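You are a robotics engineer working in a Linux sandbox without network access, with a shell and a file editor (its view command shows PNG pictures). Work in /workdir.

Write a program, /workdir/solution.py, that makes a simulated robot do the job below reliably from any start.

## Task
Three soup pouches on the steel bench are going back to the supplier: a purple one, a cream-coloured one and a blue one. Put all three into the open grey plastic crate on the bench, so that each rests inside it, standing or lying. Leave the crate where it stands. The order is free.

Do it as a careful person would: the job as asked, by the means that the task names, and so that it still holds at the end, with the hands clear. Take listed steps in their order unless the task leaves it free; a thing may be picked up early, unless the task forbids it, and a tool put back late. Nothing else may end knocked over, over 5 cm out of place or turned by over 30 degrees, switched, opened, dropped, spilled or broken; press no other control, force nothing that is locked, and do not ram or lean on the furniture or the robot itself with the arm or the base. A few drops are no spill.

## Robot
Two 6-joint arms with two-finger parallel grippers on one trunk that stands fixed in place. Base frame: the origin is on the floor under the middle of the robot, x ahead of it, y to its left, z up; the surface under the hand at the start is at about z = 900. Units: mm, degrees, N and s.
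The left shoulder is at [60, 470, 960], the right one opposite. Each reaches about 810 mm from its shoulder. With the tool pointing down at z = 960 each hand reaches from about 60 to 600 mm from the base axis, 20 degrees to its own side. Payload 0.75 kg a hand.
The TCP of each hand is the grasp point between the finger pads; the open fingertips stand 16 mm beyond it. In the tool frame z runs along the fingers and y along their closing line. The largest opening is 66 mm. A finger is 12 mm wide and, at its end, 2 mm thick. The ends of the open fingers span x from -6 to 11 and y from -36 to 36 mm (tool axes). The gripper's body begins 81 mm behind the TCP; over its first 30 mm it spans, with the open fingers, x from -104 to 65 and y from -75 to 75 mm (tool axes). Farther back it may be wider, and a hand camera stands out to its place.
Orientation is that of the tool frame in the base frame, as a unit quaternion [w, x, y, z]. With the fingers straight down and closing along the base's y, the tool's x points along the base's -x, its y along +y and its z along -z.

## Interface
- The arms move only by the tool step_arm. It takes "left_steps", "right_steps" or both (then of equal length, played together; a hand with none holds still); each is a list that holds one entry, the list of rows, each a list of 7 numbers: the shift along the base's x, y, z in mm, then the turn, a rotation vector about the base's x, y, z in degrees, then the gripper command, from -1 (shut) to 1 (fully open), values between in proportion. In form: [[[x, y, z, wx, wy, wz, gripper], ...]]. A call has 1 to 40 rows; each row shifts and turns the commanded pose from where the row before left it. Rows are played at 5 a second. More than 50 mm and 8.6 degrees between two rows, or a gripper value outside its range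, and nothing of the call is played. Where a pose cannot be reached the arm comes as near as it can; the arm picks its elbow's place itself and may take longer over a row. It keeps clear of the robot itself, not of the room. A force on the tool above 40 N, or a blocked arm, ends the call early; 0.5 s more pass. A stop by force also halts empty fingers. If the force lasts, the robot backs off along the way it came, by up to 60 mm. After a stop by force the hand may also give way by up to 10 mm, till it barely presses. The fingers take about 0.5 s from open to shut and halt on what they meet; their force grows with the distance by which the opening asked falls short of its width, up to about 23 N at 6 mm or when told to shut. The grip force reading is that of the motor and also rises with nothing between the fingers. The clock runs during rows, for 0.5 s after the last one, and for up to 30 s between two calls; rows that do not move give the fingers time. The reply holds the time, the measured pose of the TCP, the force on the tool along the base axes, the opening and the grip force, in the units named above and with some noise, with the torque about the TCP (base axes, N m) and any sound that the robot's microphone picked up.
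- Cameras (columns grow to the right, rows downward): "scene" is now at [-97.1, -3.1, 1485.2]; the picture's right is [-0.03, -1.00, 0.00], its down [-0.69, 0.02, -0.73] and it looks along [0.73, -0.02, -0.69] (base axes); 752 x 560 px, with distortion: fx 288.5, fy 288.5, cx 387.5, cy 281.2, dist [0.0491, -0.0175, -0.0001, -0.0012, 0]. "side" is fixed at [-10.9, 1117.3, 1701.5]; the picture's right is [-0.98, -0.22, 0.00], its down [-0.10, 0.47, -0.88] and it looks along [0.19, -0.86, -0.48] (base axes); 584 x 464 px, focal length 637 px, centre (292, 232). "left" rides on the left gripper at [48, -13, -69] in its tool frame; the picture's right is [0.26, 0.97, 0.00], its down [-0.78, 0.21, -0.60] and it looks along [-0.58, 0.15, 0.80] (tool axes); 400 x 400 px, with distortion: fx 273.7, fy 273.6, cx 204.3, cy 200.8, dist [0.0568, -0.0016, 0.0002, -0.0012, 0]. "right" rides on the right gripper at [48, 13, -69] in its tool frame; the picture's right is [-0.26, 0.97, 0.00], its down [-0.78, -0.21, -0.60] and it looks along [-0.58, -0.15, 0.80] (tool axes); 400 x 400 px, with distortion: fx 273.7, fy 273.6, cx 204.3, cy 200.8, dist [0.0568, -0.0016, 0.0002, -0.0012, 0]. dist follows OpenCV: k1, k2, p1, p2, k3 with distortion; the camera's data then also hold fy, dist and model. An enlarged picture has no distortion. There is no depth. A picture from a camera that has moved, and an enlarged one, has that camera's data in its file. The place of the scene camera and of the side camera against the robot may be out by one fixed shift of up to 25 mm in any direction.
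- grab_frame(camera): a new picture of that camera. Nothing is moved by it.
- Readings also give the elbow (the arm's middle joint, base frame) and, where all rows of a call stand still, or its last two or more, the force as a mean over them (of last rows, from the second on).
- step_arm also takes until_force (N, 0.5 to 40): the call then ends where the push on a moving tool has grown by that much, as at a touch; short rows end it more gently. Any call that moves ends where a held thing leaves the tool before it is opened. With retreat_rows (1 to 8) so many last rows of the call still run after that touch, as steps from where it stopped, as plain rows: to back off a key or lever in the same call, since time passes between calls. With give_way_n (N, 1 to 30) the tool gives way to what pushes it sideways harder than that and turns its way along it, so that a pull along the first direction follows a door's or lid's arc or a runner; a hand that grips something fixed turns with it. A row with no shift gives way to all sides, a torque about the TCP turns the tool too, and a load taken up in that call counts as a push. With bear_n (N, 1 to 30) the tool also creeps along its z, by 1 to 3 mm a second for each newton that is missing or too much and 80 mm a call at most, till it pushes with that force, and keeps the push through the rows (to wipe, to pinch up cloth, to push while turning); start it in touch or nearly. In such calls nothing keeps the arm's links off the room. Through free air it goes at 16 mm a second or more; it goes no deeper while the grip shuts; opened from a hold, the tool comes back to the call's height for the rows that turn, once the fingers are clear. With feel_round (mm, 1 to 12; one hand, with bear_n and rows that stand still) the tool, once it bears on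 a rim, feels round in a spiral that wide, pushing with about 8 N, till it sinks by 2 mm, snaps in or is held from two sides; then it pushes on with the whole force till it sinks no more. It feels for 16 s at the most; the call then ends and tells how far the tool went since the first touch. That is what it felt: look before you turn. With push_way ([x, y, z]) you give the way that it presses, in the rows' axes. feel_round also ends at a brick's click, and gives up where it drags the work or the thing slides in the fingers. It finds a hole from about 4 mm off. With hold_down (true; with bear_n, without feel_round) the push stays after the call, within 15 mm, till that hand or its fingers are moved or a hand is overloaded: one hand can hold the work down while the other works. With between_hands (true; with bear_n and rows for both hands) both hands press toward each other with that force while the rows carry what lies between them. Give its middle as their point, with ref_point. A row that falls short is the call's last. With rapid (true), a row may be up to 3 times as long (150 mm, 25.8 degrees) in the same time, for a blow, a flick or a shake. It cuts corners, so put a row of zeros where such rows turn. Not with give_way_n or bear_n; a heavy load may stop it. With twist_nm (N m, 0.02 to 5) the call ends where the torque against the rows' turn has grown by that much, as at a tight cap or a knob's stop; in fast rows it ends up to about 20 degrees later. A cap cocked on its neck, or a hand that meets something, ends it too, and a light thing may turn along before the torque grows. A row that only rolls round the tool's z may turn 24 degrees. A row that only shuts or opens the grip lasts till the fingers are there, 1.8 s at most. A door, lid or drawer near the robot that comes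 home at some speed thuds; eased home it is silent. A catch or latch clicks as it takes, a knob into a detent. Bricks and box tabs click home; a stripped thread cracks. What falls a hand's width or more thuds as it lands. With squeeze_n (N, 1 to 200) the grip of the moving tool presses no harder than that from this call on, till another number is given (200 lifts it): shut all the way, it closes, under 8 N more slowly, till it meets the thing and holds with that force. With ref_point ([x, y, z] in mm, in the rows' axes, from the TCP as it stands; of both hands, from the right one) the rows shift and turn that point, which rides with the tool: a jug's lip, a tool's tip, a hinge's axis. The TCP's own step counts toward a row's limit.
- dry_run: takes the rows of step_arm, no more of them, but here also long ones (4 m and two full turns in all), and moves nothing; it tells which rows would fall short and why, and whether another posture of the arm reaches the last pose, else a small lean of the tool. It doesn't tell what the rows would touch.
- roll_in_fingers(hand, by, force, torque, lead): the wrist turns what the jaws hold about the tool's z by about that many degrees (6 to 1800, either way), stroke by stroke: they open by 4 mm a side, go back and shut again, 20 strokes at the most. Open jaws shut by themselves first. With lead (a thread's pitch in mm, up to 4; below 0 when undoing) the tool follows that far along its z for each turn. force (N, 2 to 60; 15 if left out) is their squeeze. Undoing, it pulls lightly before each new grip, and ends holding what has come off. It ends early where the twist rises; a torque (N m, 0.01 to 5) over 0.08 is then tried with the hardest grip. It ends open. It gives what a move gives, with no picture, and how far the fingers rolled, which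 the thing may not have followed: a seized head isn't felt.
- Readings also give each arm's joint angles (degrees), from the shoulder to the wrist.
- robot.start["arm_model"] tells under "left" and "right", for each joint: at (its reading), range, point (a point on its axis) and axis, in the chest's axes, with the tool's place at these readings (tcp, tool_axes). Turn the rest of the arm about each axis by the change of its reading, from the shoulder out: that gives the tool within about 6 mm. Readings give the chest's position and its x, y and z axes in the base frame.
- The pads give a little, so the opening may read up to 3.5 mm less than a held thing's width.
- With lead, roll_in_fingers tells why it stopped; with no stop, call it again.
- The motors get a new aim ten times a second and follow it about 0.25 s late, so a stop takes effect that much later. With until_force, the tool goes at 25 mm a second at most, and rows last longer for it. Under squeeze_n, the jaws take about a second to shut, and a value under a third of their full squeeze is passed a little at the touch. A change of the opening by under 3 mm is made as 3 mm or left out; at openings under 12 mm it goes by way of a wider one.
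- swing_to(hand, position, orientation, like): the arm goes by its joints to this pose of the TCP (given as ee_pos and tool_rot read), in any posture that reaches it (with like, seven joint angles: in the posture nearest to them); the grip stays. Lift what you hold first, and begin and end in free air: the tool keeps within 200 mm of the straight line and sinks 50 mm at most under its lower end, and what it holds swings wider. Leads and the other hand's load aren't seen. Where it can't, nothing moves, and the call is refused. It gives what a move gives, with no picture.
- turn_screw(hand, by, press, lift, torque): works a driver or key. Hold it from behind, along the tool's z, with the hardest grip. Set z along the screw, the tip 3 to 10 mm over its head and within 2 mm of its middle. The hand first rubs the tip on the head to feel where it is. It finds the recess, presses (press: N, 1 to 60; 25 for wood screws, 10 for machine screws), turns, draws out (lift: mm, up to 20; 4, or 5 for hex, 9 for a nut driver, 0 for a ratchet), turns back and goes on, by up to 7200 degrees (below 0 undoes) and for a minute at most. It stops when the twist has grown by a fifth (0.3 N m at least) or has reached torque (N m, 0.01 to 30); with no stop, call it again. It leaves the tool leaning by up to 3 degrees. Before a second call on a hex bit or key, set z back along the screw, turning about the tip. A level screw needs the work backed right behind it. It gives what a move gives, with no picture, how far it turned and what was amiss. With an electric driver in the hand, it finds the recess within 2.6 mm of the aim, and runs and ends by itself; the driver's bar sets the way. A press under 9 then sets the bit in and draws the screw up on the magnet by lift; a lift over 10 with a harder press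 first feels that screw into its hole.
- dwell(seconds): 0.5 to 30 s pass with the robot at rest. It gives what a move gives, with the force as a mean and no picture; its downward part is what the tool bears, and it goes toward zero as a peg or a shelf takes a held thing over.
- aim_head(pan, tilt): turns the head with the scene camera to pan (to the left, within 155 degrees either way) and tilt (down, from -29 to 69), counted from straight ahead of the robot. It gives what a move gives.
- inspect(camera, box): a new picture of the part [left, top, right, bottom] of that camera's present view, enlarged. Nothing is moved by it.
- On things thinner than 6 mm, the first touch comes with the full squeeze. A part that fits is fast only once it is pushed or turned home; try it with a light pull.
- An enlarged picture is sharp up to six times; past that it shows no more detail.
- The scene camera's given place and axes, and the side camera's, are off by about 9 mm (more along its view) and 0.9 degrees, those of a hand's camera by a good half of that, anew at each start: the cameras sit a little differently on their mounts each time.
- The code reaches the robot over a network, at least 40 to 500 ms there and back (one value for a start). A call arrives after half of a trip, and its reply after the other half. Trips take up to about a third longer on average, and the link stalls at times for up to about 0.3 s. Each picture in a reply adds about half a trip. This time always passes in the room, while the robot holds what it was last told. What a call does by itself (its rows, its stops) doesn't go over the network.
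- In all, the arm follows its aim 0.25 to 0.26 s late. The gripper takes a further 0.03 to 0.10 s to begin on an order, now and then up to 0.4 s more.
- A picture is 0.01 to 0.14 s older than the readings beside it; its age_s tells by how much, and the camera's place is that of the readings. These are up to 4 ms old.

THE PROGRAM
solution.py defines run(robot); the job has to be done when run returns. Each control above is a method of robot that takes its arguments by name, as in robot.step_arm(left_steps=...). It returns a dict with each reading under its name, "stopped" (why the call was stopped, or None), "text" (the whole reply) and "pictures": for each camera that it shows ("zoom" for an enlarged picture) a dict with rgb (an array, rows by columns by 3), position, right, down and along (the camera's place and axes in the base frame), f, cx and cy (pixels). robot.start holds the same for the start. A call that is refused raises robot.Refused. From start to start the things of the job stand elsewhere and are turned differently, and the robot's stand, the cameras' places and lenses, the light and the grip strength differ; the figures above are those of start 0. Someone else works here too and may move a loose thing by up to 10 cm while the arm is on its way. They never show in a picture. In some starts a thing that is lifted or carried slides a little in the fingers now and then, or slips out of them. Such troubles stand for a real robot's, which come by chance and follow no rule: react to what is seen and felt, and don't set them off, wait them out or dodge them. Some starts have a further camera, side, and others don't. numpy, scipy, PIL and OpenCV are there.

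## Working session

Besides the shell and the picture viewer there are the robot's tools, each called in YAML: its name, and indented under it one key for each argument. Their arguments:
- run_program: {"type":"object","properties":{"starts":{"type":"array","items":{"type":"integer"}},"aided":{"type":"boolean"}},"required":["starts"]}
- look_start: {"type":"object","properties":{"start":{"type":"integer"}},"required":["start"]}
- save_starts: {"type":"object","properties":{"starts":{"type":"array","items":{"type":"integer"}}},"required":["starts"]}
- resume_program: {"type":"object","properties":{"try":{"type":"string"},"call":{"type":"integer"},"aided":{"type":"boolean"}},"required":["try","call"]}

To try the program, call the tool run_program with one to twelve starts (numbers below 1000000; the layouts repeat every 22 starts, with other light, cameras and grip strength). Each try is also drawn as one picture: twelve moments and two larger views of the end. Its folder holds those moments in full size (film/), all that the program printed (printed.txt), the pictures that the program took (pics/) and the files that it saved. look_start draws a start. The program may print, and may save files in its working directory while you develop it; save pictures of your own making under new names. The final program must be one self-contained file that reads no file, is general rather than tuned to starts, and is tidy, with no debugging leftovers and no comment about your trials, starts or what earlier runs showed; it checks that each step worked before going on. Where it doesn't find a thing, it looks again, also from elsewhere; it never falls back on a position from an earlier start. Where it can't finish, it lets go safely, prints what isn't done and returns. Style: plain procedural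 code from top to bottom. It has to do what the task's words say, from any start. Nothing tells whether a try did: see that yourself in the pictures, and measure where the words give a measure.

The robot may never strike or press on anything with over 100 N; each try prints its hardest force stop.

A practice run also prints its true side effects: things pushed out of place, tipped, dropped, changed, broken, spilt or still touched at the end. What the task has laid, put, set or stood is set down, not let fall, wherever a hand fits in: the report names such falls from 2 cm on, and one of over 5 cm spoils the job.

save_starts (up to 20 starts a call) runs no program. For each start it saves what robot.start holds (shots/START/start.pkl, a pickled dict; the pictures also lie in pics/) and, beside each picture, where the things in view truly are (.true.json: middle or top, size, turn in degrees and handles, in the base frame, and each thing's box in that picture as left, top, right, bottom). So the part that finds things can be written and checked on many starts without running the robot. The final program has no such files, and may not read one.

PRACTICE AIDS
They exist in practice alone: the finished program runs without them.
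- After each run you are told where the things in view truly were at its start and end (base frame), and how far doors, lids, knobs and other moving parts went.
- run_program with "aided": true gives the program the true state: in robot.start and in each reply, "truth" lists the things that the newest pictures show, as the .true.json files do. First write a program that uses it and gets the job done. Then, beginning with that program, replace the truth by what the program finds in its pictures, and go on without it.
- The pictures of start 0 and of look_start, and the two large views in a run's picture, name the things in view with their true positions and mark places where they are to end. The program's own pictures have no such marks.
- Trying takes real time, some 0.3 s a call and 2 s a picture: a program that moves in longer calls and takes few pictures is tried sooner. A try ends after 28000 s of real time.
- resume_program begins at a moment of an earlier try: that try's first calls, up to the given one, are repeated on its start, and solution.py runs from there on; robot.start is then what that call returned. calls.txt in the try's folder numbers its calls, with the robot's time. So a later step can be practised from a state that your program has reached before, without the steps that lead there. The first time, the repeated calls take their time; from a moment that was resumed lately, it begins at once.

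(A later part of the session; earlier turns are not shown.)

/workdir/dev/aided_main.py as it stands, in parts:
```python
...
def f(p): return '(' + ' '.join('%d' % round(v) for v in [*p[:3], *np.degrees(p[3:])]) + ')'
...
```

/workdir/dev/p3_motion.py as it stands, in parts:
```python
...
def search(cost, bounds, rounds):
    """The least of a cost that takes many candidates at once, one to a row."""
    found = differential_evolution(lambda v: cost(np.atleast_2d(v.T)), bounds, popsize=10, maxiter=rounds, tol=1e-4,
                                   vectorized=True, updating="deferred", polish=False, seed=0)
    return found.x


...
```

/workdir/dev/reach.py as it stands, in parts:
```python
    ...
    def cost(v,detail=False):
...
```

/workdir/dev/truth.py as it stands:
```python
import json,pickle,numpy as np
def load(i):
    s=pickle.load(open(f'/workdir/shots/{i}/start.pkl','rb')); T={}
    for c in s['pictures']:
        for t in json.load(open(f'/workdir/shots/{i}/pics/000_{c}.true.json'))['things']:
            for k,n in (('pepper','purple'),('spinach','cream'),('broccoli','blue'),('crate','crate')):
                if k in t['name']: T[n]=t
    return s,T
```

View /workdir/dev/m0.png

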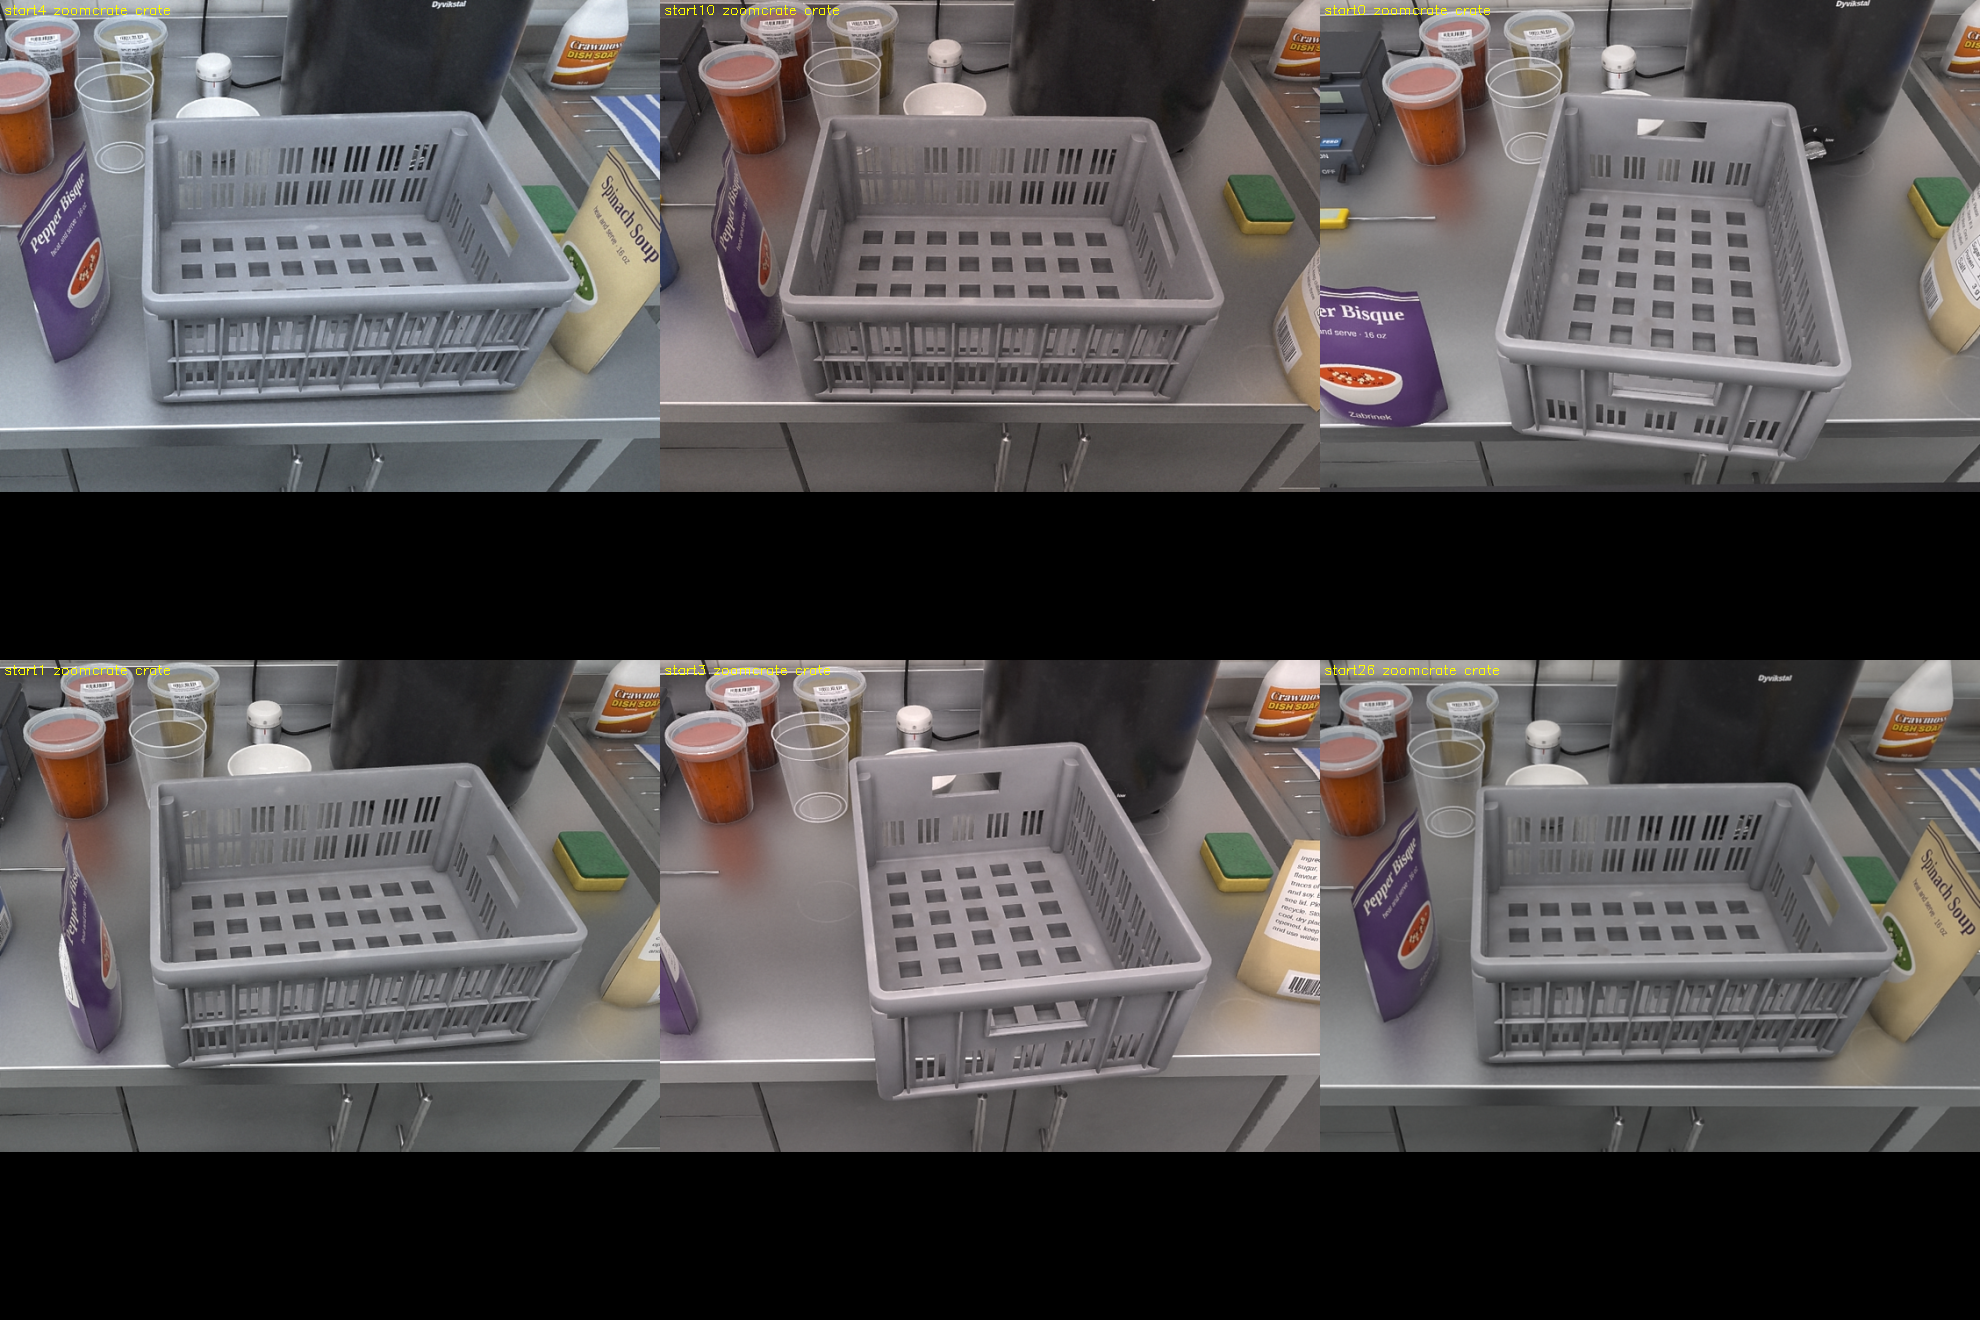

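```bash
cd /workdir && cat > dev/v0.py <<'E'
import pickle,cv2,numpy as np
def project(pic, P):
    d=np.asarray(P,float)-pic['position']; z=d@pic['along']; x=d@pic['right']/z; y=d@pic['down']/z
    k1,k2,p1,p2,k3=pic.get('dist',np.zeros(5)); r=x*x+y*y; s=1+r*(k1+r*(k2+r*k3))
    return np.stack([pic['cx']+pic['f']*(x*s+2*p1*x*y+p2*(r+2*x*x)),pic['cy']+pic.get('fy',pic['f'])*(y*s+2*p2*x*y+p1*(r+2*y*y))],-1)
R=['006_start4','006_start10','007_start0','007_start1','007_start3','007_start26']
def logs(r): return pickle.load(open(f'/workdir/runs/{r}/log.pkl','rb'))
if __name__=='__main__':
    rows=[]
    for z in (1070,912):
        ims=[]
        for r in R[:4]:
            e=[e for e in logs(r) if e['tag']=='zoomcrate'][0]; t=e['truth']['crate']; a=np.radians(t['yaw'])
            u,v=np.meshgrid(np.arange(-240,240.),np.arange(190,-190.,-1))
            P=np.stack([t['centre'][0]+u*np.cos(a)-v*np.sin(a),t['centre'][1]+u*np.sin(a)+v*np.cos(a),u*0+z],-1)
            m=project(e['pic'],P).astype(np.float32); im=cv2.remap(e['pic']['rgb'][:,:,::-1],m,None,cv2.INTER_LINEAR)
            im=np.clip((im.astype(float)-40)*1.6,0,255).astype(np.uint8)
            for x,y in ((200,150),): 
                for sx in(-1,1):
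                    for sy in(-1,1): cv2.drawMarker(im,(240+sx*x,190+sy*y),(0,0,255),0,14)
            ims.append(im)
        rows.append(np.hstack(ims))
    cv2.imwrite('dev/m0.png',np.vstack(rows))
E
python3 dev/v0.py
```

```text
(no output)
```

View /workdir/dev/m0.png

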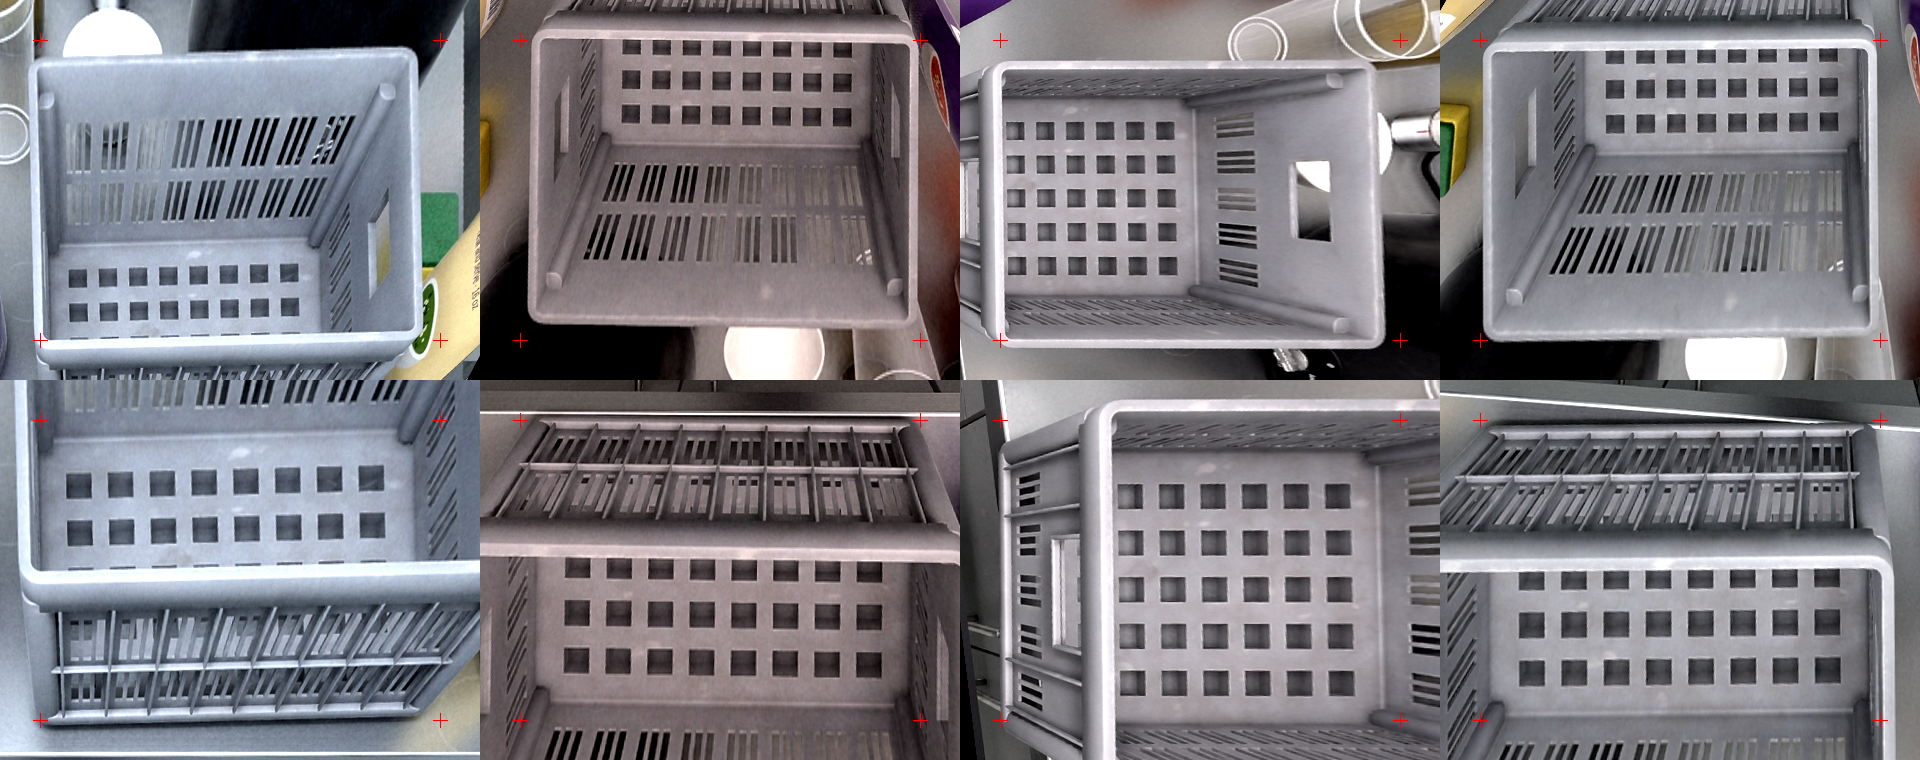

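```bash
cd /workdir && cat > dev/pnp.py <<'E'
import sys; sys.path.insert(0,'dev')
import json,pickle,numpy as np
from v0 import project
from scipy.optimize import least_squares
from scipy.spatial.transform import Rotation
def moved(pic,v):
    R=Rotation.from_rotvec(v[3:6],degrees=True).as_matrix()
    return {**pic,'position':pic['position']+v[:3],**{k:R@pic[k] for k in('right','down','along')}}
def corners(t):
    a=np.radians(t['yaw']); c=np.array([[x,y,z] for x in(-.5,.5) for y in(-.5,.5) for z in(-.5,.5)])*t['size']
    return c@np.array([[np.cos(a),np.sin(a),0],[-np.sin(a),np.cos(a),0],[0,0,1]])+t['centre']
if __name__=='__main__':
  for i in range(3):
    s=pickle.load(open(f'shots/{i}/start.pkl','rb')); pic=s['pictures']['scene']
    for t in json.load(open(f'shots/{i}/pics/000_scene.true.json'))['things']:
        b=np.array(t['box'])
        if 'size' in t: p=project(pic,corners(t)); print(i,t['name'],b,np.round(b-[*p.min(0),*p.max(0)],1))
        else: print(i,t['name'],b,np.round((b[:2]+b[2:])/2-project(pic,t['centre']),1))
E
python3 dev/pnp.py
```

```text
0 pepper bisque pouch [214 315 319 385] [24.8 18.3  4.4  1. ]
0 returns crate [340 222 510 397] [12.7  5.1  3.9 -2.6]
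0 spinach soup pouch [541 240 602 344] [  8.6   4.7 -12.8  -3.8]
0 broccoli soup pouch [163 275 231 370] [36.7 10.   7.  -0.5]
0 sponge [535 259 564 289] [1.8 1.8]
0 thermometer key [241 280 247 284] [10.6  5.1]
0 probe thermometer [238 279 312 289] [11.9  6.6  7.   3.6]
0 tub lid [173 270 219 295] [23.2  6.4  5.5  0.8]
0 print key [232 246 244 251] [10.1  6.1]
0 soup kettle heat dial [484 241 496 252] [6.  1.4]
0 printer switch [264 257 268 266] [8.7 4.3]
0 feed key [255 245 267 250] [9.6 5.3]
0 tub lid [122 271 171 300] [26.6  6.7  5.4  4.7]
1 pepper bisque pouch [240 205 288 320] [17.8  5.7 -2.7 -6.6]
1 returns crate [284 155 501 321] [ 1.3  0.6 -3.5 -4.9]
1 spinach soup pouch [510 172 591 263] [  9.2   5.4 -15.7  -8.7]
1 broccoli soup pouch [152 194 223 294] [19.6  3.1 -4.8 -1.7]
1 sponge [484 183 519 213] [-1.4 -1.2]Traceback (most recent call last):
  File "/workdir/dev/pnp.py", line 16, in <module>
    b=np.array(t['box'])
               ~^^^^^^^
KeyError: 'box'
```

```bash
cd /workdir && cat > dev/c0.py <<'E'
import sys; sys.path.insert(0,'dev')
import cv2,numpy as np,time
from v0 import *
from truth import load
from scipy.ndimage import map_coordinates
from scipy.optimize import minimize
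DEG=np.pi/180
def turn(a): return np.array([[np.cos(a),np.sin(a)],[-np.sin(a),np.cos(a)]])
def shade(pic): return np.log(pic['rgb'].mean(2,dtype=np.float32)+20)
def sample(img,pic,P):
    uv=project(pic,P).astype(np.float32)
    return cv2.remap(img,uv.reshape(len(uv),-1,2),None,cv2.INTER_LINEAR,borderMode=cv2.BORDER_REPLICATE).reshape(uv.shape[:-1]+img.shape[2:])
def coarse(pic):
    cell=3; g=np.stack(np.meshgrid(np.arange(0,900,cell),np.arange(-700,700,cell),1070),-1)[:,:,0]
    top=sample(shade(pic),pic,g)
    ridge=np.tanh((cv2.GaussianBlur(top,None,1)-cv2.GaussianBlur(top,None,3))/0.02)
    S=[]
    yaws=np.arange(0,180,2)*DEG
    for a in yaws:
        k=np.zeros((171,171),np.float32)
        c=(np.array([[1,1],[1,-1],[-1,-1],[-1,1]])*[193,143])@turn(a)/cell+85
        cv2.polylines(k,[np.int32(c*16)],True,1,2,shift=4)
        S.append(cv2.filter2D(ridge,-1,k/k.sum(),borderType=cv2.BORDER_CONSTANT))
    S=np.array(S); i=np.unravel_index(S.argmax(),S.shape); best=S[i]
    far=(np.linalg.norm(g[...,:2]-g[i[1:]][:2],axis=-1)>25)[None]|(abs((yaws-yaws[i[0]]+np.pi/2)%np.pi-np.pi/2)>8*DEG)[:,None,None]
    return np.array([*g[i[1:]][:2],yaws[i[0]]]),best,S[far].max()
if __name__=='__main__':
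  for i in range(40):
    s,T=load(i); t0=time.time(); c,b,b2=coarse(s['pictures']['scene']); t=T['crate']
    print(i,np.round(c[:2]-t['centre'][:2]),round((c[2]/DEG-t['yaw']+90)%180-90),'%.2f %.2f'%(b,b2),'%.1fs'%(time.time()-t0))
E
python3 dev/c0.py
```

```text
0 [-14. -10.] 1 0.58 0.48 0.7s
1 [-3.  1.] 1 0.85 0.61 0.6s
2 [-69. -44.] 89 0.60 0.57 0.6s
3 [-1. -1.] 0 0.83 0.65 0.6s
4 [-10. -22.] -1 0.69 0.68 0.7s
5 [ 25. -89.] 89 0.55 0.52 0.6s
6 [  5. -25.] -90 0.58 0.55 0.6s
7 [-183. -446.] -72 0.54 0.53 0.6s
8 [-35.   4.] -1 0.75 0.60 0.7s
9 [-52. -45.] -88 0.50 0.48 0.6s
10 [-13.   3.] 0 0.72 0.56 0.6s
11 [-80.  59.] -88 0.53 0.50 0.6s
12 [-27.  -1.] -1 0.59 0.53 0.7s
13 [-41.  15.] 1 0.59 0.54 0.6s
14 [-17.  73.] 0 0.50 0.49 0.6s
15 [-4.  7.] 0 0.88 0.65 0.7s
16 [32. 28.] -90 0.51 0.49 0.7s
17 [-26.  -4.] -1 0.97 0.64 0.6s
18 [-5. 15.] 1 0.90 0.67 0.6s
19 [-3. -7.] 0 0.99 0.65 0.6s
20 [-9. 53.] -89 0.52 0.50 0.7s
21 [ -99. -160.] 89 0.55 0.55 0.6s
22 [ -8. -13.] -1 0.67 0.51 0.6s
23 [ 39. -41.] -89 0.54 0.52 0.6s
24 [ 30. -32.] -89 0.54 0.52 0.7s
25 [-13.  -4.] 0 0.73 0.52 0.6s
26 [-142.   -1.] -1 0.61 0.58 0.6s
27 [ 10. -95.] 89 0.54 0.52 0.7s
28 [-10.   8.] 0 0.99 0.65 0.7s
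29 [-39.  19.] 0 0.60 0.57 0.7s
30 [-20.   1.] -1 0.88 0.64 0.7s
31 [-10.   3.] 0 0.86 0.62 0.7s
32 [-13. -12.] 0 0.59 0.53 0.7s
33 [-23.  -7.] 0 0.93 0.70 0.6s
34 [15. 53.] -89 0.57 0.53 0.7s
35 [-32.  15.] -1 0.63 0.54 0.7s
36 [-11.  -2.] 0 0.71 0.53 0.6s
37 [-1. -5.] 0 0.81 0.59 0.6s
38 [ 104. -467.] -90 0.54 0.53 0.7s
39 [-29. -10.] -1 0.66 0.57 0.6s
```

```bash
cd /workdir && cat > dev/c1.py <<'E'
import sys; sys.path.insert(0,'dev')
from c0 import *
def coarse(pic,dbg=None):
    cell=3.0; img=shade(pic); out=[]
    ax=np.arange(-200,200)*cell; grid=np.stack(np.meshgrid(ax,ax),-1)
    for yaw in np.arange(0,180,2)*DEG:
        xy=grid@turn(yaw)+[420,0]
        top=sample(img,pic,np.insert(xy,2,1070,-1))
        bands=[]
        for view,run in ((top,85),(top.T,115)):
            view=cv2.blur(view,(2,7))
            ridge=np.tanh(np.minimum(view-np.roll(view,3,1),view-np.roll(view,-3,1))/0.03)
            ridge=np.tanh((2*view-np.roll(view,3,1)-np.roll(view,-3,1))/0.08)
            bands.append(cv2.blur(cv2.dilate(ridge,np.ones((1,2))),(1,run)))
        for scale in np.arange(0.92,1.05,0.015):
            a,b=np.round(np.array([194,144])*scale/cell).astype(int)
            sides=np.array([np.roll(bands[0],a,1),np.roll(bands[0],-a,1),np.roll(bands[1].T,b,0),np.roll(bands[1].T,-b,0)])
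            sc=(sides.mean(0)+sides.min(0))/2
            i=np.unravel_index(sc.argmax(),sc.shape); out.append((sc[i],*xy[i],yaw,scale))
    out=np.array(sorted(out,reverse=True)); b=out[0]
    far=(np.linalg.norm(out[:,1:3]-b[1:3],axis=1)>25)|(abs((out[:,3]-b[3]+np.pi/2)%np.pi-np.pi/2)>8*DEG)
    return b[1:],b[0],out[far][0,0]
if __name__=='__main__':
  for i in range(40):
    s,T=load(i); t0=time.time(); c,b,b2=coarse(s['pictures']['scene']); t=T['crate']; C=s['pictures']['scene']['position']
    print(i,np.round(c[:2]-t['centre'][:2]),round((c[2]/DEG-t['yaw']+90)%180-90),'s %.3f'%c[3],np.round(C[:2]+(c[:2]-C[:2])/c[3]-t['centre'][:2]),'%.2f %.2f'%(b,b2),'%.1fs'%(time.time()-t0))
E
python3 dev/c1.py
```

```text
0 [-21. -15.] 1 s 0.965 [ -5. -18.] 0.90 0.68 1.6s
1 [-1.  4.] 1 s 1.025 [-14.   6.] 0.81 0.66 1.8s
2 [-23.  -0.] -1 s 0.965 [-3. -1.] 0.94 0.72 1.9s
3 [ 5. -1.] 0 s 1.025 [-8.  1.] 0.90 0.77 1.7s
4 [-8. 18.] 1 s 0.995 [-5. 18.] 0.88 0.84 1.8s
5 [-14.   8.] -1 s 0.950 [13.  5.] 0.92 0.69 1.8s
6 [-34.  31.] 0 s 0.950 [-5. 29.] 0.98 0.73 1.8s
7 [-27.  11.] 0 s 0.935 [5. 7.] 1.00 0.71 2.0s
8 [-34.   2.] -1 s 0.980 [-23.   1.] 0.98 0.68 1.7s
9 [-11.   1.] -2 s 0.965 [ 7. -2.] 0.87 0.70 1.6s
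10 [  78. -527.] -2 s 1.025 [  64. -513.] 0.77 0.76 1.7s
11 [-20.  13.] 0 s 0.950 [10. 10.] 1.00 0.77 2.0s
12 [-32.   2.] -1 s 0.980 [-21.   2.] 0.85 0.76 2.3s
13 [-40.   8.] 1 s 0.965 [-21.   5.] 0.99 0.77 1.9s
14 [15. 25.] 0 s 0.935 [53. 21.] 0.79 0.73 1.7s
15 [-2.  5.] 0 s 0.995 [1. 4.] 0.87 0.71 1.9s
16 [-33.  -9.] -2 s 0.935 [ -5. -13.] 0.98 0.74 1.7s
17 [-25.  -2.] -1 s 0.995 [-22.  -2.] 1.00 0.74 1.7s
18 [-5. 14.] 1 s 0.995 [-3. 14.] 0.84 0.78 1.9s
19 [ 1. -7.] 0 s 1.010 [-5. -8.] 1.00 0.86 2.0s
20 [-53.  -5.] 1 s 0.935 [-18.  -8.] 1.00 0.66 1.8s
21 [-39.   8.] 1 s 0.935 [-3.  6.] 0.79 0.68 1.9s
22 [-15. -16.] 1 s 0.980 [ -6. -18.] 0.88 0.71 1.9s
23 [-25.  -4.] 1 s 0.965 [-6. -8.] 0.81 0.70 1.9s
24 [-29.   9.] 1 s 0.965 [-10.   9.] 0.87 0.72 1.9s
25 [-7.  1.] 0 s 1.010 [-12.   2.] 0.93 0.70 1.8s
26 [-25.  15.] -1 s 0.950 [2. 8.] 0.91 0.79 1.9s
27 [-29.   2.] -1 s 0.950 [-3. -1.] 0.99 0.73 1.8s
28 [-7.  9.] 0 s 1.010 [-13.  10.] 1.00 0.75 1.8s
29 [-19.  14.] 0 s 0.980 [-10.  13.] 1.00 0.65 1.9s
30 [-13.   2.] -1 s 0.980 [-1.  1.] 0.96 0.73 1.9s
31 [-17.  -2.] 0 s 0.995 [-14.  -2.] 0.91 0.74 2.0s
32 [  80. -533.] 0 s 0.980 [  92. -545.] 0.82 0.79 1.8s
33 [-18.  -5.] 0 s 1.010 [-23.  -4.] 0.97 0.68 1.8s
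34 [-32.   7.] 1 s 0.965 [-13.   7.] 0.79 0.72 1.9s
35 [-34.   6.] -1 s 0.965 [-14.   4.] 0.99 0.71 2.1s
36 [-8.  3.] 0 s 1.010 [-13.   3.] 0.84 0.76 1.9s
37 [ 4. -3.] -2 s 1.010 [-2. -3.] 0.82 0.70 1.8s
38 [-22.   8.] 0 s 0.950 [1. 6.] 0.94 0.71 1.8s
39 [-27.  -8.] -1 s 0.965 [ -6. -10.] 0.98 0.68 1.7s
```

```bash
cd /workdir && cat > dev/c2.py <<'E'
import sys; sys.path.insert(0,'dev')
from c1 import *
from scipy.optimize import differential_evolution
def search(cost,bounds,rounds):
    return differential_evolution(lambda v: cost(np.atleast_2d(v.T)), bounds, popsize=10, maxiter=rounds, tol=1e-4, vectorized=True, updating="deferred", polish=False, seed=0).x
def rect(centre,half,z,n,inset):
    out=[]
    for ax in(0,1):
        for s in(-1,1):
            for t in np.linspace(-1,1,n)*(half[1-ax]-inset) if n>1 else [0]:
                p=np.zeros(2); p[ax]=s*half[ax]; p[1-ax]=t; nn=np.zeros(2); nn[ax]=s
                out.append([*(p+centre),z,*nn,0])
    return np.array(out)
def edges(g):
    rw,px,py,hx,hy,ox,oy=g
    outer=rect(np.zeros(2),np.array([ox,oy]),1070,25,20); inner=rect(np.zeros(2),np.array([ox,oy])-rw,1070,25,14)
    holes=np.vstack([rect(np.array([(i-3.5)*px,(j-2)*py]),[hx,hy],912,1,0) for i in range(8) for j in range(5)])
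    return outer,inner,holes
G=[9.5,43,48,12.5,13.5,200,150]
def score(img,pic,v,E,d=2.5,parts=False):
    C=pic['position']; res=[]
    for k,e in enumerate(E):
        loc=e[:,None,:3]+np.array([d,-d])[:,None]*e[:,None,3:]
        c,s=np.cos(v[:,2])[:,None,None],np.sin(v[:,2])[:,None,None]
        P=np.stack([v[:,0,None,None]+c*loc[...,0]-s*loc[...,1],v[:,1,None,None]+s*loc[...,0]+c*loc[...,1],loc[...,2]+0*c],-1)
        w=np.insert(v[:,4:6],2,0,1)[:,None,None]
        Q=P+np.cross(w,P-C); Q[...,2]+=v[:,3,None,None]
        I=sample(img,pic,Q); t=np.tanh((I[...,0]-I[...,1])/0.1)
        if k==0: res.append(abs(t).mean(1))
        elif k==1: res.append(t.mean(1))
        else:
            R=P[:,:,0]+(C-P[:,:,0])*(1070-912)/(C[2]-912); dd=R[...,:2]-v[:,None,:2]
            u=dd[...,0]*c[...,0]+dd[...,1]*s[...,0]; w_=-dd[...,0]*s[...,0]+dd[...,1]*c[...,0]
            vis=(abs(u)<187)&(abs(w_)<137); res.append((t*vis).sum(1)/(vis.sum(1)+10))
    return np.array(res) if parts else sum(res)/3
def fine(pic,c,g=G):
    C=pic['position']; img=cv2.GaussianBlur(shade(pic),None,max(0.5,pic['f']/500))
    x0=np.array([*(C[:2]+(c[:2]-C[:2])/c[3]),c[2],(C[2]-1070)*(1-1/c[3]),0,0]); E=edges(g)
    def full(u):
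        v=x0+u; sh=np.cross(np.insert(v[:,4:6],2,0,1),np.array([*x0[:2],1070])-C)
        v[:,:2]-=sh[:,:2]; v[:,3]-=sh[:,2]; v[:,:2]-=(x0[:2]-C[:2])*u[:,3:4]/(C[2]-1070); return v
    r=np.array([8,8,2.5*DEG,12,1.6*DEG,1.6*DEG])
    u=search(lambda u:-score(img,pic,full(u),E),list(zip(-r,r)),70); v=full(u[None])
    return v[0],score(img,pic,v,E,parts=True)[:,0],img
if __name__=='__main__':
  for r in R:
    L=logs(r); pic=L[0]['pic']; t=L[0]['truth']['crate']; z=[e for e in L if e['tag']=='zoomcrate'][0]['pic']
    c,b,b2=coarse(pic)
    if np.linalg.norm(c[:2]-t['centre'][:2])>80: print(r,'wrong');continue
    for p in (pic,z):
        t0=time.time(); v,sc,img=fine(p,c)
        print(r,np.round(v[:2]-t['centre'][:2]),round((v[2]/DEG-t['yaw']+90)%180-90,1),'dz %.0f'%v[3],np.round(v[4:]/DEG,2),sc.round(2),'%.1fs'%(time.time()-t0))
    o=minimize(lambda q:-score(img,z,(v+q[5:]*[1,1,.005,1,.002,.002])[None],edges([*q[:5],200,150]),d=1.5)[0],[*G[:5],0,0,0,0,0,0],method='Powell')
    print('    ',o.x.round(1),round(o.fun,2))
E
python3 dev/c2.py
```

```text
006_start4 [6. 9.] 1.6 dz -12 [ 0.23 -0.04] [0.91 0.85 0.86] 0.3s
006_start4 [6. 9.] 1.6 dz -12 [ 0.12 -0.03] [0.92 0.87 0.86] 0.3s
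     [ 9.2 42.7 47.4 12.9 12.9  0.3  0.2 -0.1  0.  -0.1  0. ] -0.83
006_start10 [-1. -0.] -0.5 dz -23 [ 0.18 -0.99] [0.96 0.81 0.86] 0.5s
006_start10 [-1. -2.] -0.5 dz -24 [ 0.33 -0.99] [0.97 0.85 0.86] 0.3s
     [10.  42.6 50.1 12.8 13.2 -1.1  0.4 -0.   5.4 -0.   2.3] -0.85
007_start0 [ 4. -6.] -0.2 dz -22 [-1.27 -0.18] [0.92 0.82 0.91] 0.4s
007_start0 [ 3. -7.] 0.0 dz -23 [-1.28 -0.25] [0.93 0.85 0.91] 0.3s
     [ 9.6 42.9 48.1 12.7 13.1  0.4 -0.2 -0.   0.1 -0.   0. ] -0.85
007_start1 [ 0. -2.] 0.6 dz -5 [ 0.25 -0.37] [0.92 0.74 0.82] 0.4s
007_start1 [ 0. -1.] 0.2 dz -4 [ 0.06 -0.21] [0.93 0.74 0.73] 0.4s
     [ 9.6 42.7 50.8 12.9 13.3  3.9 -1.2  1.  -3.9 -0.1 -0.1] -0.83
007_start3 [4. 1.] 0.8 dz -4 [-0.16 -0.22] [0.95 0.81 0.9 ] 0.4s
007_start3 [4. 2.] 0.8 dz -4 [-0.3  -0.16] [0.96 0.83 0.89] 0.3s
     [ 9.6 43.6 48.1 12.4 13.   0.2  0.2 -0.2 -0.  -0.  -0. ] -0.85
007_start26 [13. -3.] 0.3 dz -24 [0.61 0.21] [0.91 0.81 0.86] 0.3s
007_start26 [13. -2.] 0.5 dz -25 [0.51 0.19] [0.92 0.86 0.86] 0.3s
     [ 9.3 42.8 47.5 12.7 12.7  0.3 -0.2  0.  -0.  -0.  -0. ] -0.82
```

```bash
cd /workdir && cat > dev/c3.py <<'E'
import sys; sys.path.insert(0,'dev')
from c2 import *
G=[9.5,42.8,47.7,12.8,12.8,200,150]
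def coarse(pic):
    cell=3.0; img=shade(pic); out=[]
    ax=np.arange(-170,170)*cell; grid=np.stack(np.meshgrid(ax,ax),-1)
    for yaw in np.arange(0,180,2)*DEG:
        xy=grid@turn(yaw)+[420,0]
        top=sample(img,pic,np.insert(xy,2,1070,-1))
        bands=[]
        for view,run in ((top,85),(top.T,115)):
            view=cv2.blur(view,(2,7))
            ridge=np.tanh((2*view-np.roll(view,3,1)-np.roll(view,-3,1))/0.08)
            bands.append(cv2.blur(cv2.dilate(ridge,np.ones((1,2))),(1,run)))
        for scale in np.arange(0.91,1.08,0.015):
            a,b=np.round(np.array([195,145])*scale/cell).astype(int)
            sides=np.array([np.roll(bands[0],a,1),np.roll(bands[0],-a,1),np.roll(bands[1].T,b,0),np.roll(bands[1].T,-b,0)])
            sc=(sides.mean(0)+sides.min(0))/2
            i=np.unravel_index(sc.argmax(),sc.shape); out.append((sc[i],*xy[i],yaw,scale))
    out=np.array(sorted(out,reverse=True)); H=[]
    while len(H)<6:
        b=out[0]; H.append(b[1:])
        out=out[(np.linalg.norm(out[:,1:3]-b[1:3],axis=1)>8)|(abs((out[:,3]-b[3]+np.pi/2)%np.pi-np.pi/2)>3*DEG)|(abs(out[:,4]-b[4])>0.02)]
    return H
if __name__=='__main__':
  for i in range(int(sys.argv[1]),int(sys.argv[2])):
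    s,T=load(i); t0=time.time(); pic=s['pictures']['scene']; t=T['crate']
    F=[fine(pic,c,G)[:2] for c in coarse(pic)]; k=np.argmax([f[1].mean() for f in F]); v,sc=F[k]
    print(i,k,np.round(v[:2]-t['centre'][:2]),round((v[2]/DEG-t['yaw']+90)%180-90,1),'dz %.0f'%v[3],np.round(v[4:]/DEG,1),sc.round(2),np.round([f[1].mean() for f in F],2),'%.1fs'%(time.time()-t0))
E
export OMP_NUM_THREADS=1; python3 dev/c3.py 0 20 > dev/o1.txt & python3 dev/c3.py 20 40 > dev/o2.txt; wait; cat dev/o1.txt dev/o2.txt
```

```text
0 0 [ 4. -6.] 0.0 dz -23 [-1.3 -0.2] [0.92 0.82 0.91] [0.88 0.27 0.26 0.27 0.27 0.28] 3.6s
1 1 [4. 1.] 0.5 dz -16 [-0.2 -0.8] [0.94 0.81 0.86] [0.86 0.87 0.28 0.56 0.26 0.27] 4.1s
2 0 [ 0. -5.] -0.4 dz -17 [ 0.4 -0.1] [0.95 0.85 0.86] [0.89 0.78 0.15 0.3  0.48 0.46] 3.8s
3 0 [ 4. -2.] 0.9 dz -9 [-0.1 -0.4] [0.94 0.8  0.91] [0.88 0.88 0.76 0.32 0.24 0.26] 3.4s
4 0 [6. 7.] 1.7 dz -12 [ 0.4 -0.1] [0.88 0.83 0.86] [0.86 0.63 0.44 0.86 0.45 0.18] 3.5s
5 0 [17. -6.] -0.2 dz -23 [0.9 0.1] [0.9  0.79 0.9 ] [0.86 0.86 0.19 0.21 0.21 0.21] 3.3s
6 0 [ 3. 14.] 0.3 dz -14 [1.4 1.1] [0.93 0.78 0.9 ] [0.87 0.87 0.86 0.35 0.4  0.23] 3.6s
7 0 [18.  5.] 1.0 dz -31 [0.3 0.3] [0.97 0.83 0.91] [0.91 0.9  0.36 0.22 0.9  0.25] 3.8s
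8 0 [-11.   5.] -0.7 dz -9 [-0.5  0.6] [0.91 0.81 0.91] [0.88 0.7  0.29 0.43 0.29 0.54] 4.0s
9 3 [19. -4.] -0.3 dz -17 [0.3 0.5] [0.94 0.83 0.91] [0.89 0.89 0.2  0.89 0.26 0.36] 3.9s
10 0 [-3. -4.] -0.2 dz -23 [ 0.7 -1.1] [0.96 0.81 0.87] [0.88 0.31 0.37 0.41 0.88 0.46] 3.8s
11 0 [7. 3.] -0.0 dz -5 [0.6 1. ] [0.87 0.8  0.9 ] [0.86 0.85 0.18 0.23 0.29 0.31] 3.8s
12 0 [-6. -6.] -0.1 dz -17 [ 0.7 -0.1] [0.96 0.84 0.86] [0.89 0.32 0.79 0.31 0.32 0.31] 3.8s
13 1 [-5.  1.] 0.4 dz -19 [-0.   0.4] [0.89 0.77 0.86] [0.84 0.84 0.77 0.4  0.2  0.42] 4.0s
14 1 [ 9. 10.] 0.6 dz -33 [ 0.3 -1.4] [0.95 0.84 0.91] [0.68 0.9  0.55 0.25 0.35 0.21] 3.9s
15 0 [ 3. -6.] 0.3 dz -8 [ 1.2 -0.2] [0.91 0.83 0.91] [0.88 0.88 0.76 0.39 0.22 0.41] 3.5s
16 0 [  0. -12.] -1.3 dz -22 [-0.4  0.4] [0.95 0.9  0.9 ] [0.92 0.38 0.3  0.43 0.2  0.36] 3.1s
17 0 [-14.  -7.] -1.2 dz -4 [0.1 0.3] [0.92 0.83 0.91] [0.88 0.88 0.88 0.45 0.44 0.22] 3.5s
18 2 [-0. 10.] 1.4 dz -5 [ 0.4 -0.1] [0.97 0.85 0.92] [0.3  0.91 0.91 0.3  0.16 0.27] 3.2s
19 0 [ 2. -4.] -0.8 dz -6 [-0.5 -0.2] [0.95 0.84 0.9 ] [0.9  0.9  0.25 0.27 0.3  0.65] 3.1s
20 3 [-2.  1.] -0.0 dz -20 [-0.8  1. ] [0.93 0.81 0.9 ] [0.88 0.22 0.22 0.88 0.14 0.16] 3.4s
21 0 [4. 1.] 0.2 dz -29 [ 0.  -0.1] [0.9  0.82 0.85] [0.86 0.12 0.24 0.22 0.24 0.33] 4.1s
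22 0 [  6. -11.] -0.7 dz -18 [-0.9 -0.1] [0.95 0.86 0.91] [0.91 0.9  0.3  0.3  0.31 0.31] 3.7s
23 0 [ 9. -3.] -0.4 dz -23 [-0.8  0.1] [0.95 0.83 0.86] [0.88 0.12 0.19 0.87 0.88 0.21] 3.5s
24 0 [3. 9.] -0.1 dz -16 [-0.3  0.3] [0.94 0.84 0.86] [0.88 0.14 0.42 0.88 0.27 0.65] 3.5s
25 1 [ 7. -8.] -0.1 dz -16 [ 0.3 -0.2] [0.94 0.82 0.9 ] [0.89 0.89 0.81 0.59 0.34 0.27] 3.5s
26 0 [12. -4.] 0.7 dz -24 [0.8 0.1] [0.88 0.82 0.86] [0.85 0.61 0.45 0.85 0.46 0.28] 4.6s
27 0 [ 9. -6.] -0.3 dz -15 [0.1 0.9] [0.94 0.83 0.91] [0.89 0.89 0.22 0.49 0.25 0.26] 3.8s
28 0 [-5.  2.] 0.6 dz -7 [ 0.6 -0.2] [0.95 0.78 0.9 ] [0.88 0.88 0.36 0.83 0.49 0.42] 3.7s
29 0 [ 3. -3.] -0.3 dz -11 [1.6 0.3] [0.97 0.84 0.91] [0.91 0.27 0.23 0.23 0.22 0.38] 3.5s
30 0 [-5. -4.] -0.5 dz -11 [ 0.4 -0. ] [0.91 0.82 0.9 ] [0.88 0.88 0.5  0.28 0.23 0.25] 3.8s
31 2 [-2. -1.] 0.3 dz -12 [ 0.  -0.3] [0.96 0.84 0.91] [0.91 0.91 0.91 0.25 0.65 0.4 ] 3.0s
32 0 [  7. -14.] -0.3 dz -25 [-0.2 -0.7] [0.96 0.84 0.87] [0.89 0.44 0.89 0.86 0.5  0.4 ] 3.4s
33 0 [-20. -11.] -0.2 dz -10 [ 0.2 -0.5] [0.88 0.8  0.9 ] [0.86 0.86 0.73 0.43 0.26 0.84] 3.4s
34 0 [-2.  0.] 0.9 dz -26 [ 0.4 -0.1] [0.95 0.83 0.85] [0.88 0.88 0.37 0.35 0.18 0.31] 3.4s
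35 1 [ 1. -6.] -0.4 dz -20 [0.5 0.2] [0.91 0.8  0.86] [0.86 0.86 0.2  0.13 0.23 0.38] 3.7s
36 1 [ 4. -5.] -0.2 dz -18 [-0.2 -0.3] [0.95 0.82 0.91] [0.89 0.9  0.64 0.44 0.26 0.3 ] 4.1s
37 1 [ 12. -13.] -0.6 dz -11 [ 0.5 -0.1] [0.92 0.82 0.91] [0.88 0.88 0.33 0.49 0.3  0.3 ] 3.5s
38 0 [ 9. 12.] -0.7 dz -25 [-0.9 -0.1] [0.96 0.91 0.9 ] [0.92 0.92 0.87 0.26 0.22 0.19] 3.1s
39 1 [-2. -7.] -0.9 dz -13 [-0.9  0.5] [0.88 0.77 0.9 ] [0.85 0.85 0.83 0.33 0.3  0.2 ] 3.3s
```

```bash
cd /workdir && cat > dev/k0.py <<'E'
import sys; sys.path.insert(0,'dev')
from c0 import *
def chroma(pic):
    L=np.log(cv2.GaussianBlur(pic['rgb'].astype(np.float32),None,0.7)+12)
    c=np.stack([L[...,0]-L[...,1],L[...,2]-L[...,1]],-1)
    return c-np.median(c[(L[...,1]>4.3)&(L.max(-1)<5.55)],0)
if __name__=='__main__':
  import json
  rows=[]
  can=np.full((3,600,600,3),255,np.uint8)
  H=np.zeros((4,300,300))
  for i in range(40):
    s,T=load(i); pic=s['pictures']['scene']; c=chroma(pic); rest=np.ones(c.shape[:2],bool)
    for t in json.load(open(f'shots/{i}/pics/000_scene.true.json'))['things']:
        for k,n in enumerate(('pepper','spinach','broccoli')):
            if n in t['name'] and 'box' in t:
                l,tp,r,b=t['box']; v=c[tp:b,l:r].reshape(-1,2); rest[tp:b,l:r]=False
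                H[k]+=np.histogram2d(v[:,1],v[:,0],300,[[-1.2,1.2]]*2)[0]
    v=c[rest]; H[3]+=np.histogram2d(v[:,1],v[:,0],300,[[-1.2,1.2]]*2)[0]
  ims=[]
  for h in H:
    im=cv2.applyColorMap(np.uint8(np.clip(np.log1p(h)*40,0,255)),cv2.COLORMAP_JET); im=cv2.resize(im,(480,480),interpolation=0)
    for g in np.arange(-1.2,1.2,0.2): p=int((g+1.2)*200); cv2.line(im,(p,0),(p,480),(90,90,90),1); cv2.line(im,(0,p),(480,p),(90,90,90),1)
    ims.append(im)
  cv2.imwrite('dev/m0.png',np.hstack(ims))
E
python3 dev/k0.py
```

```text
(no output)
```

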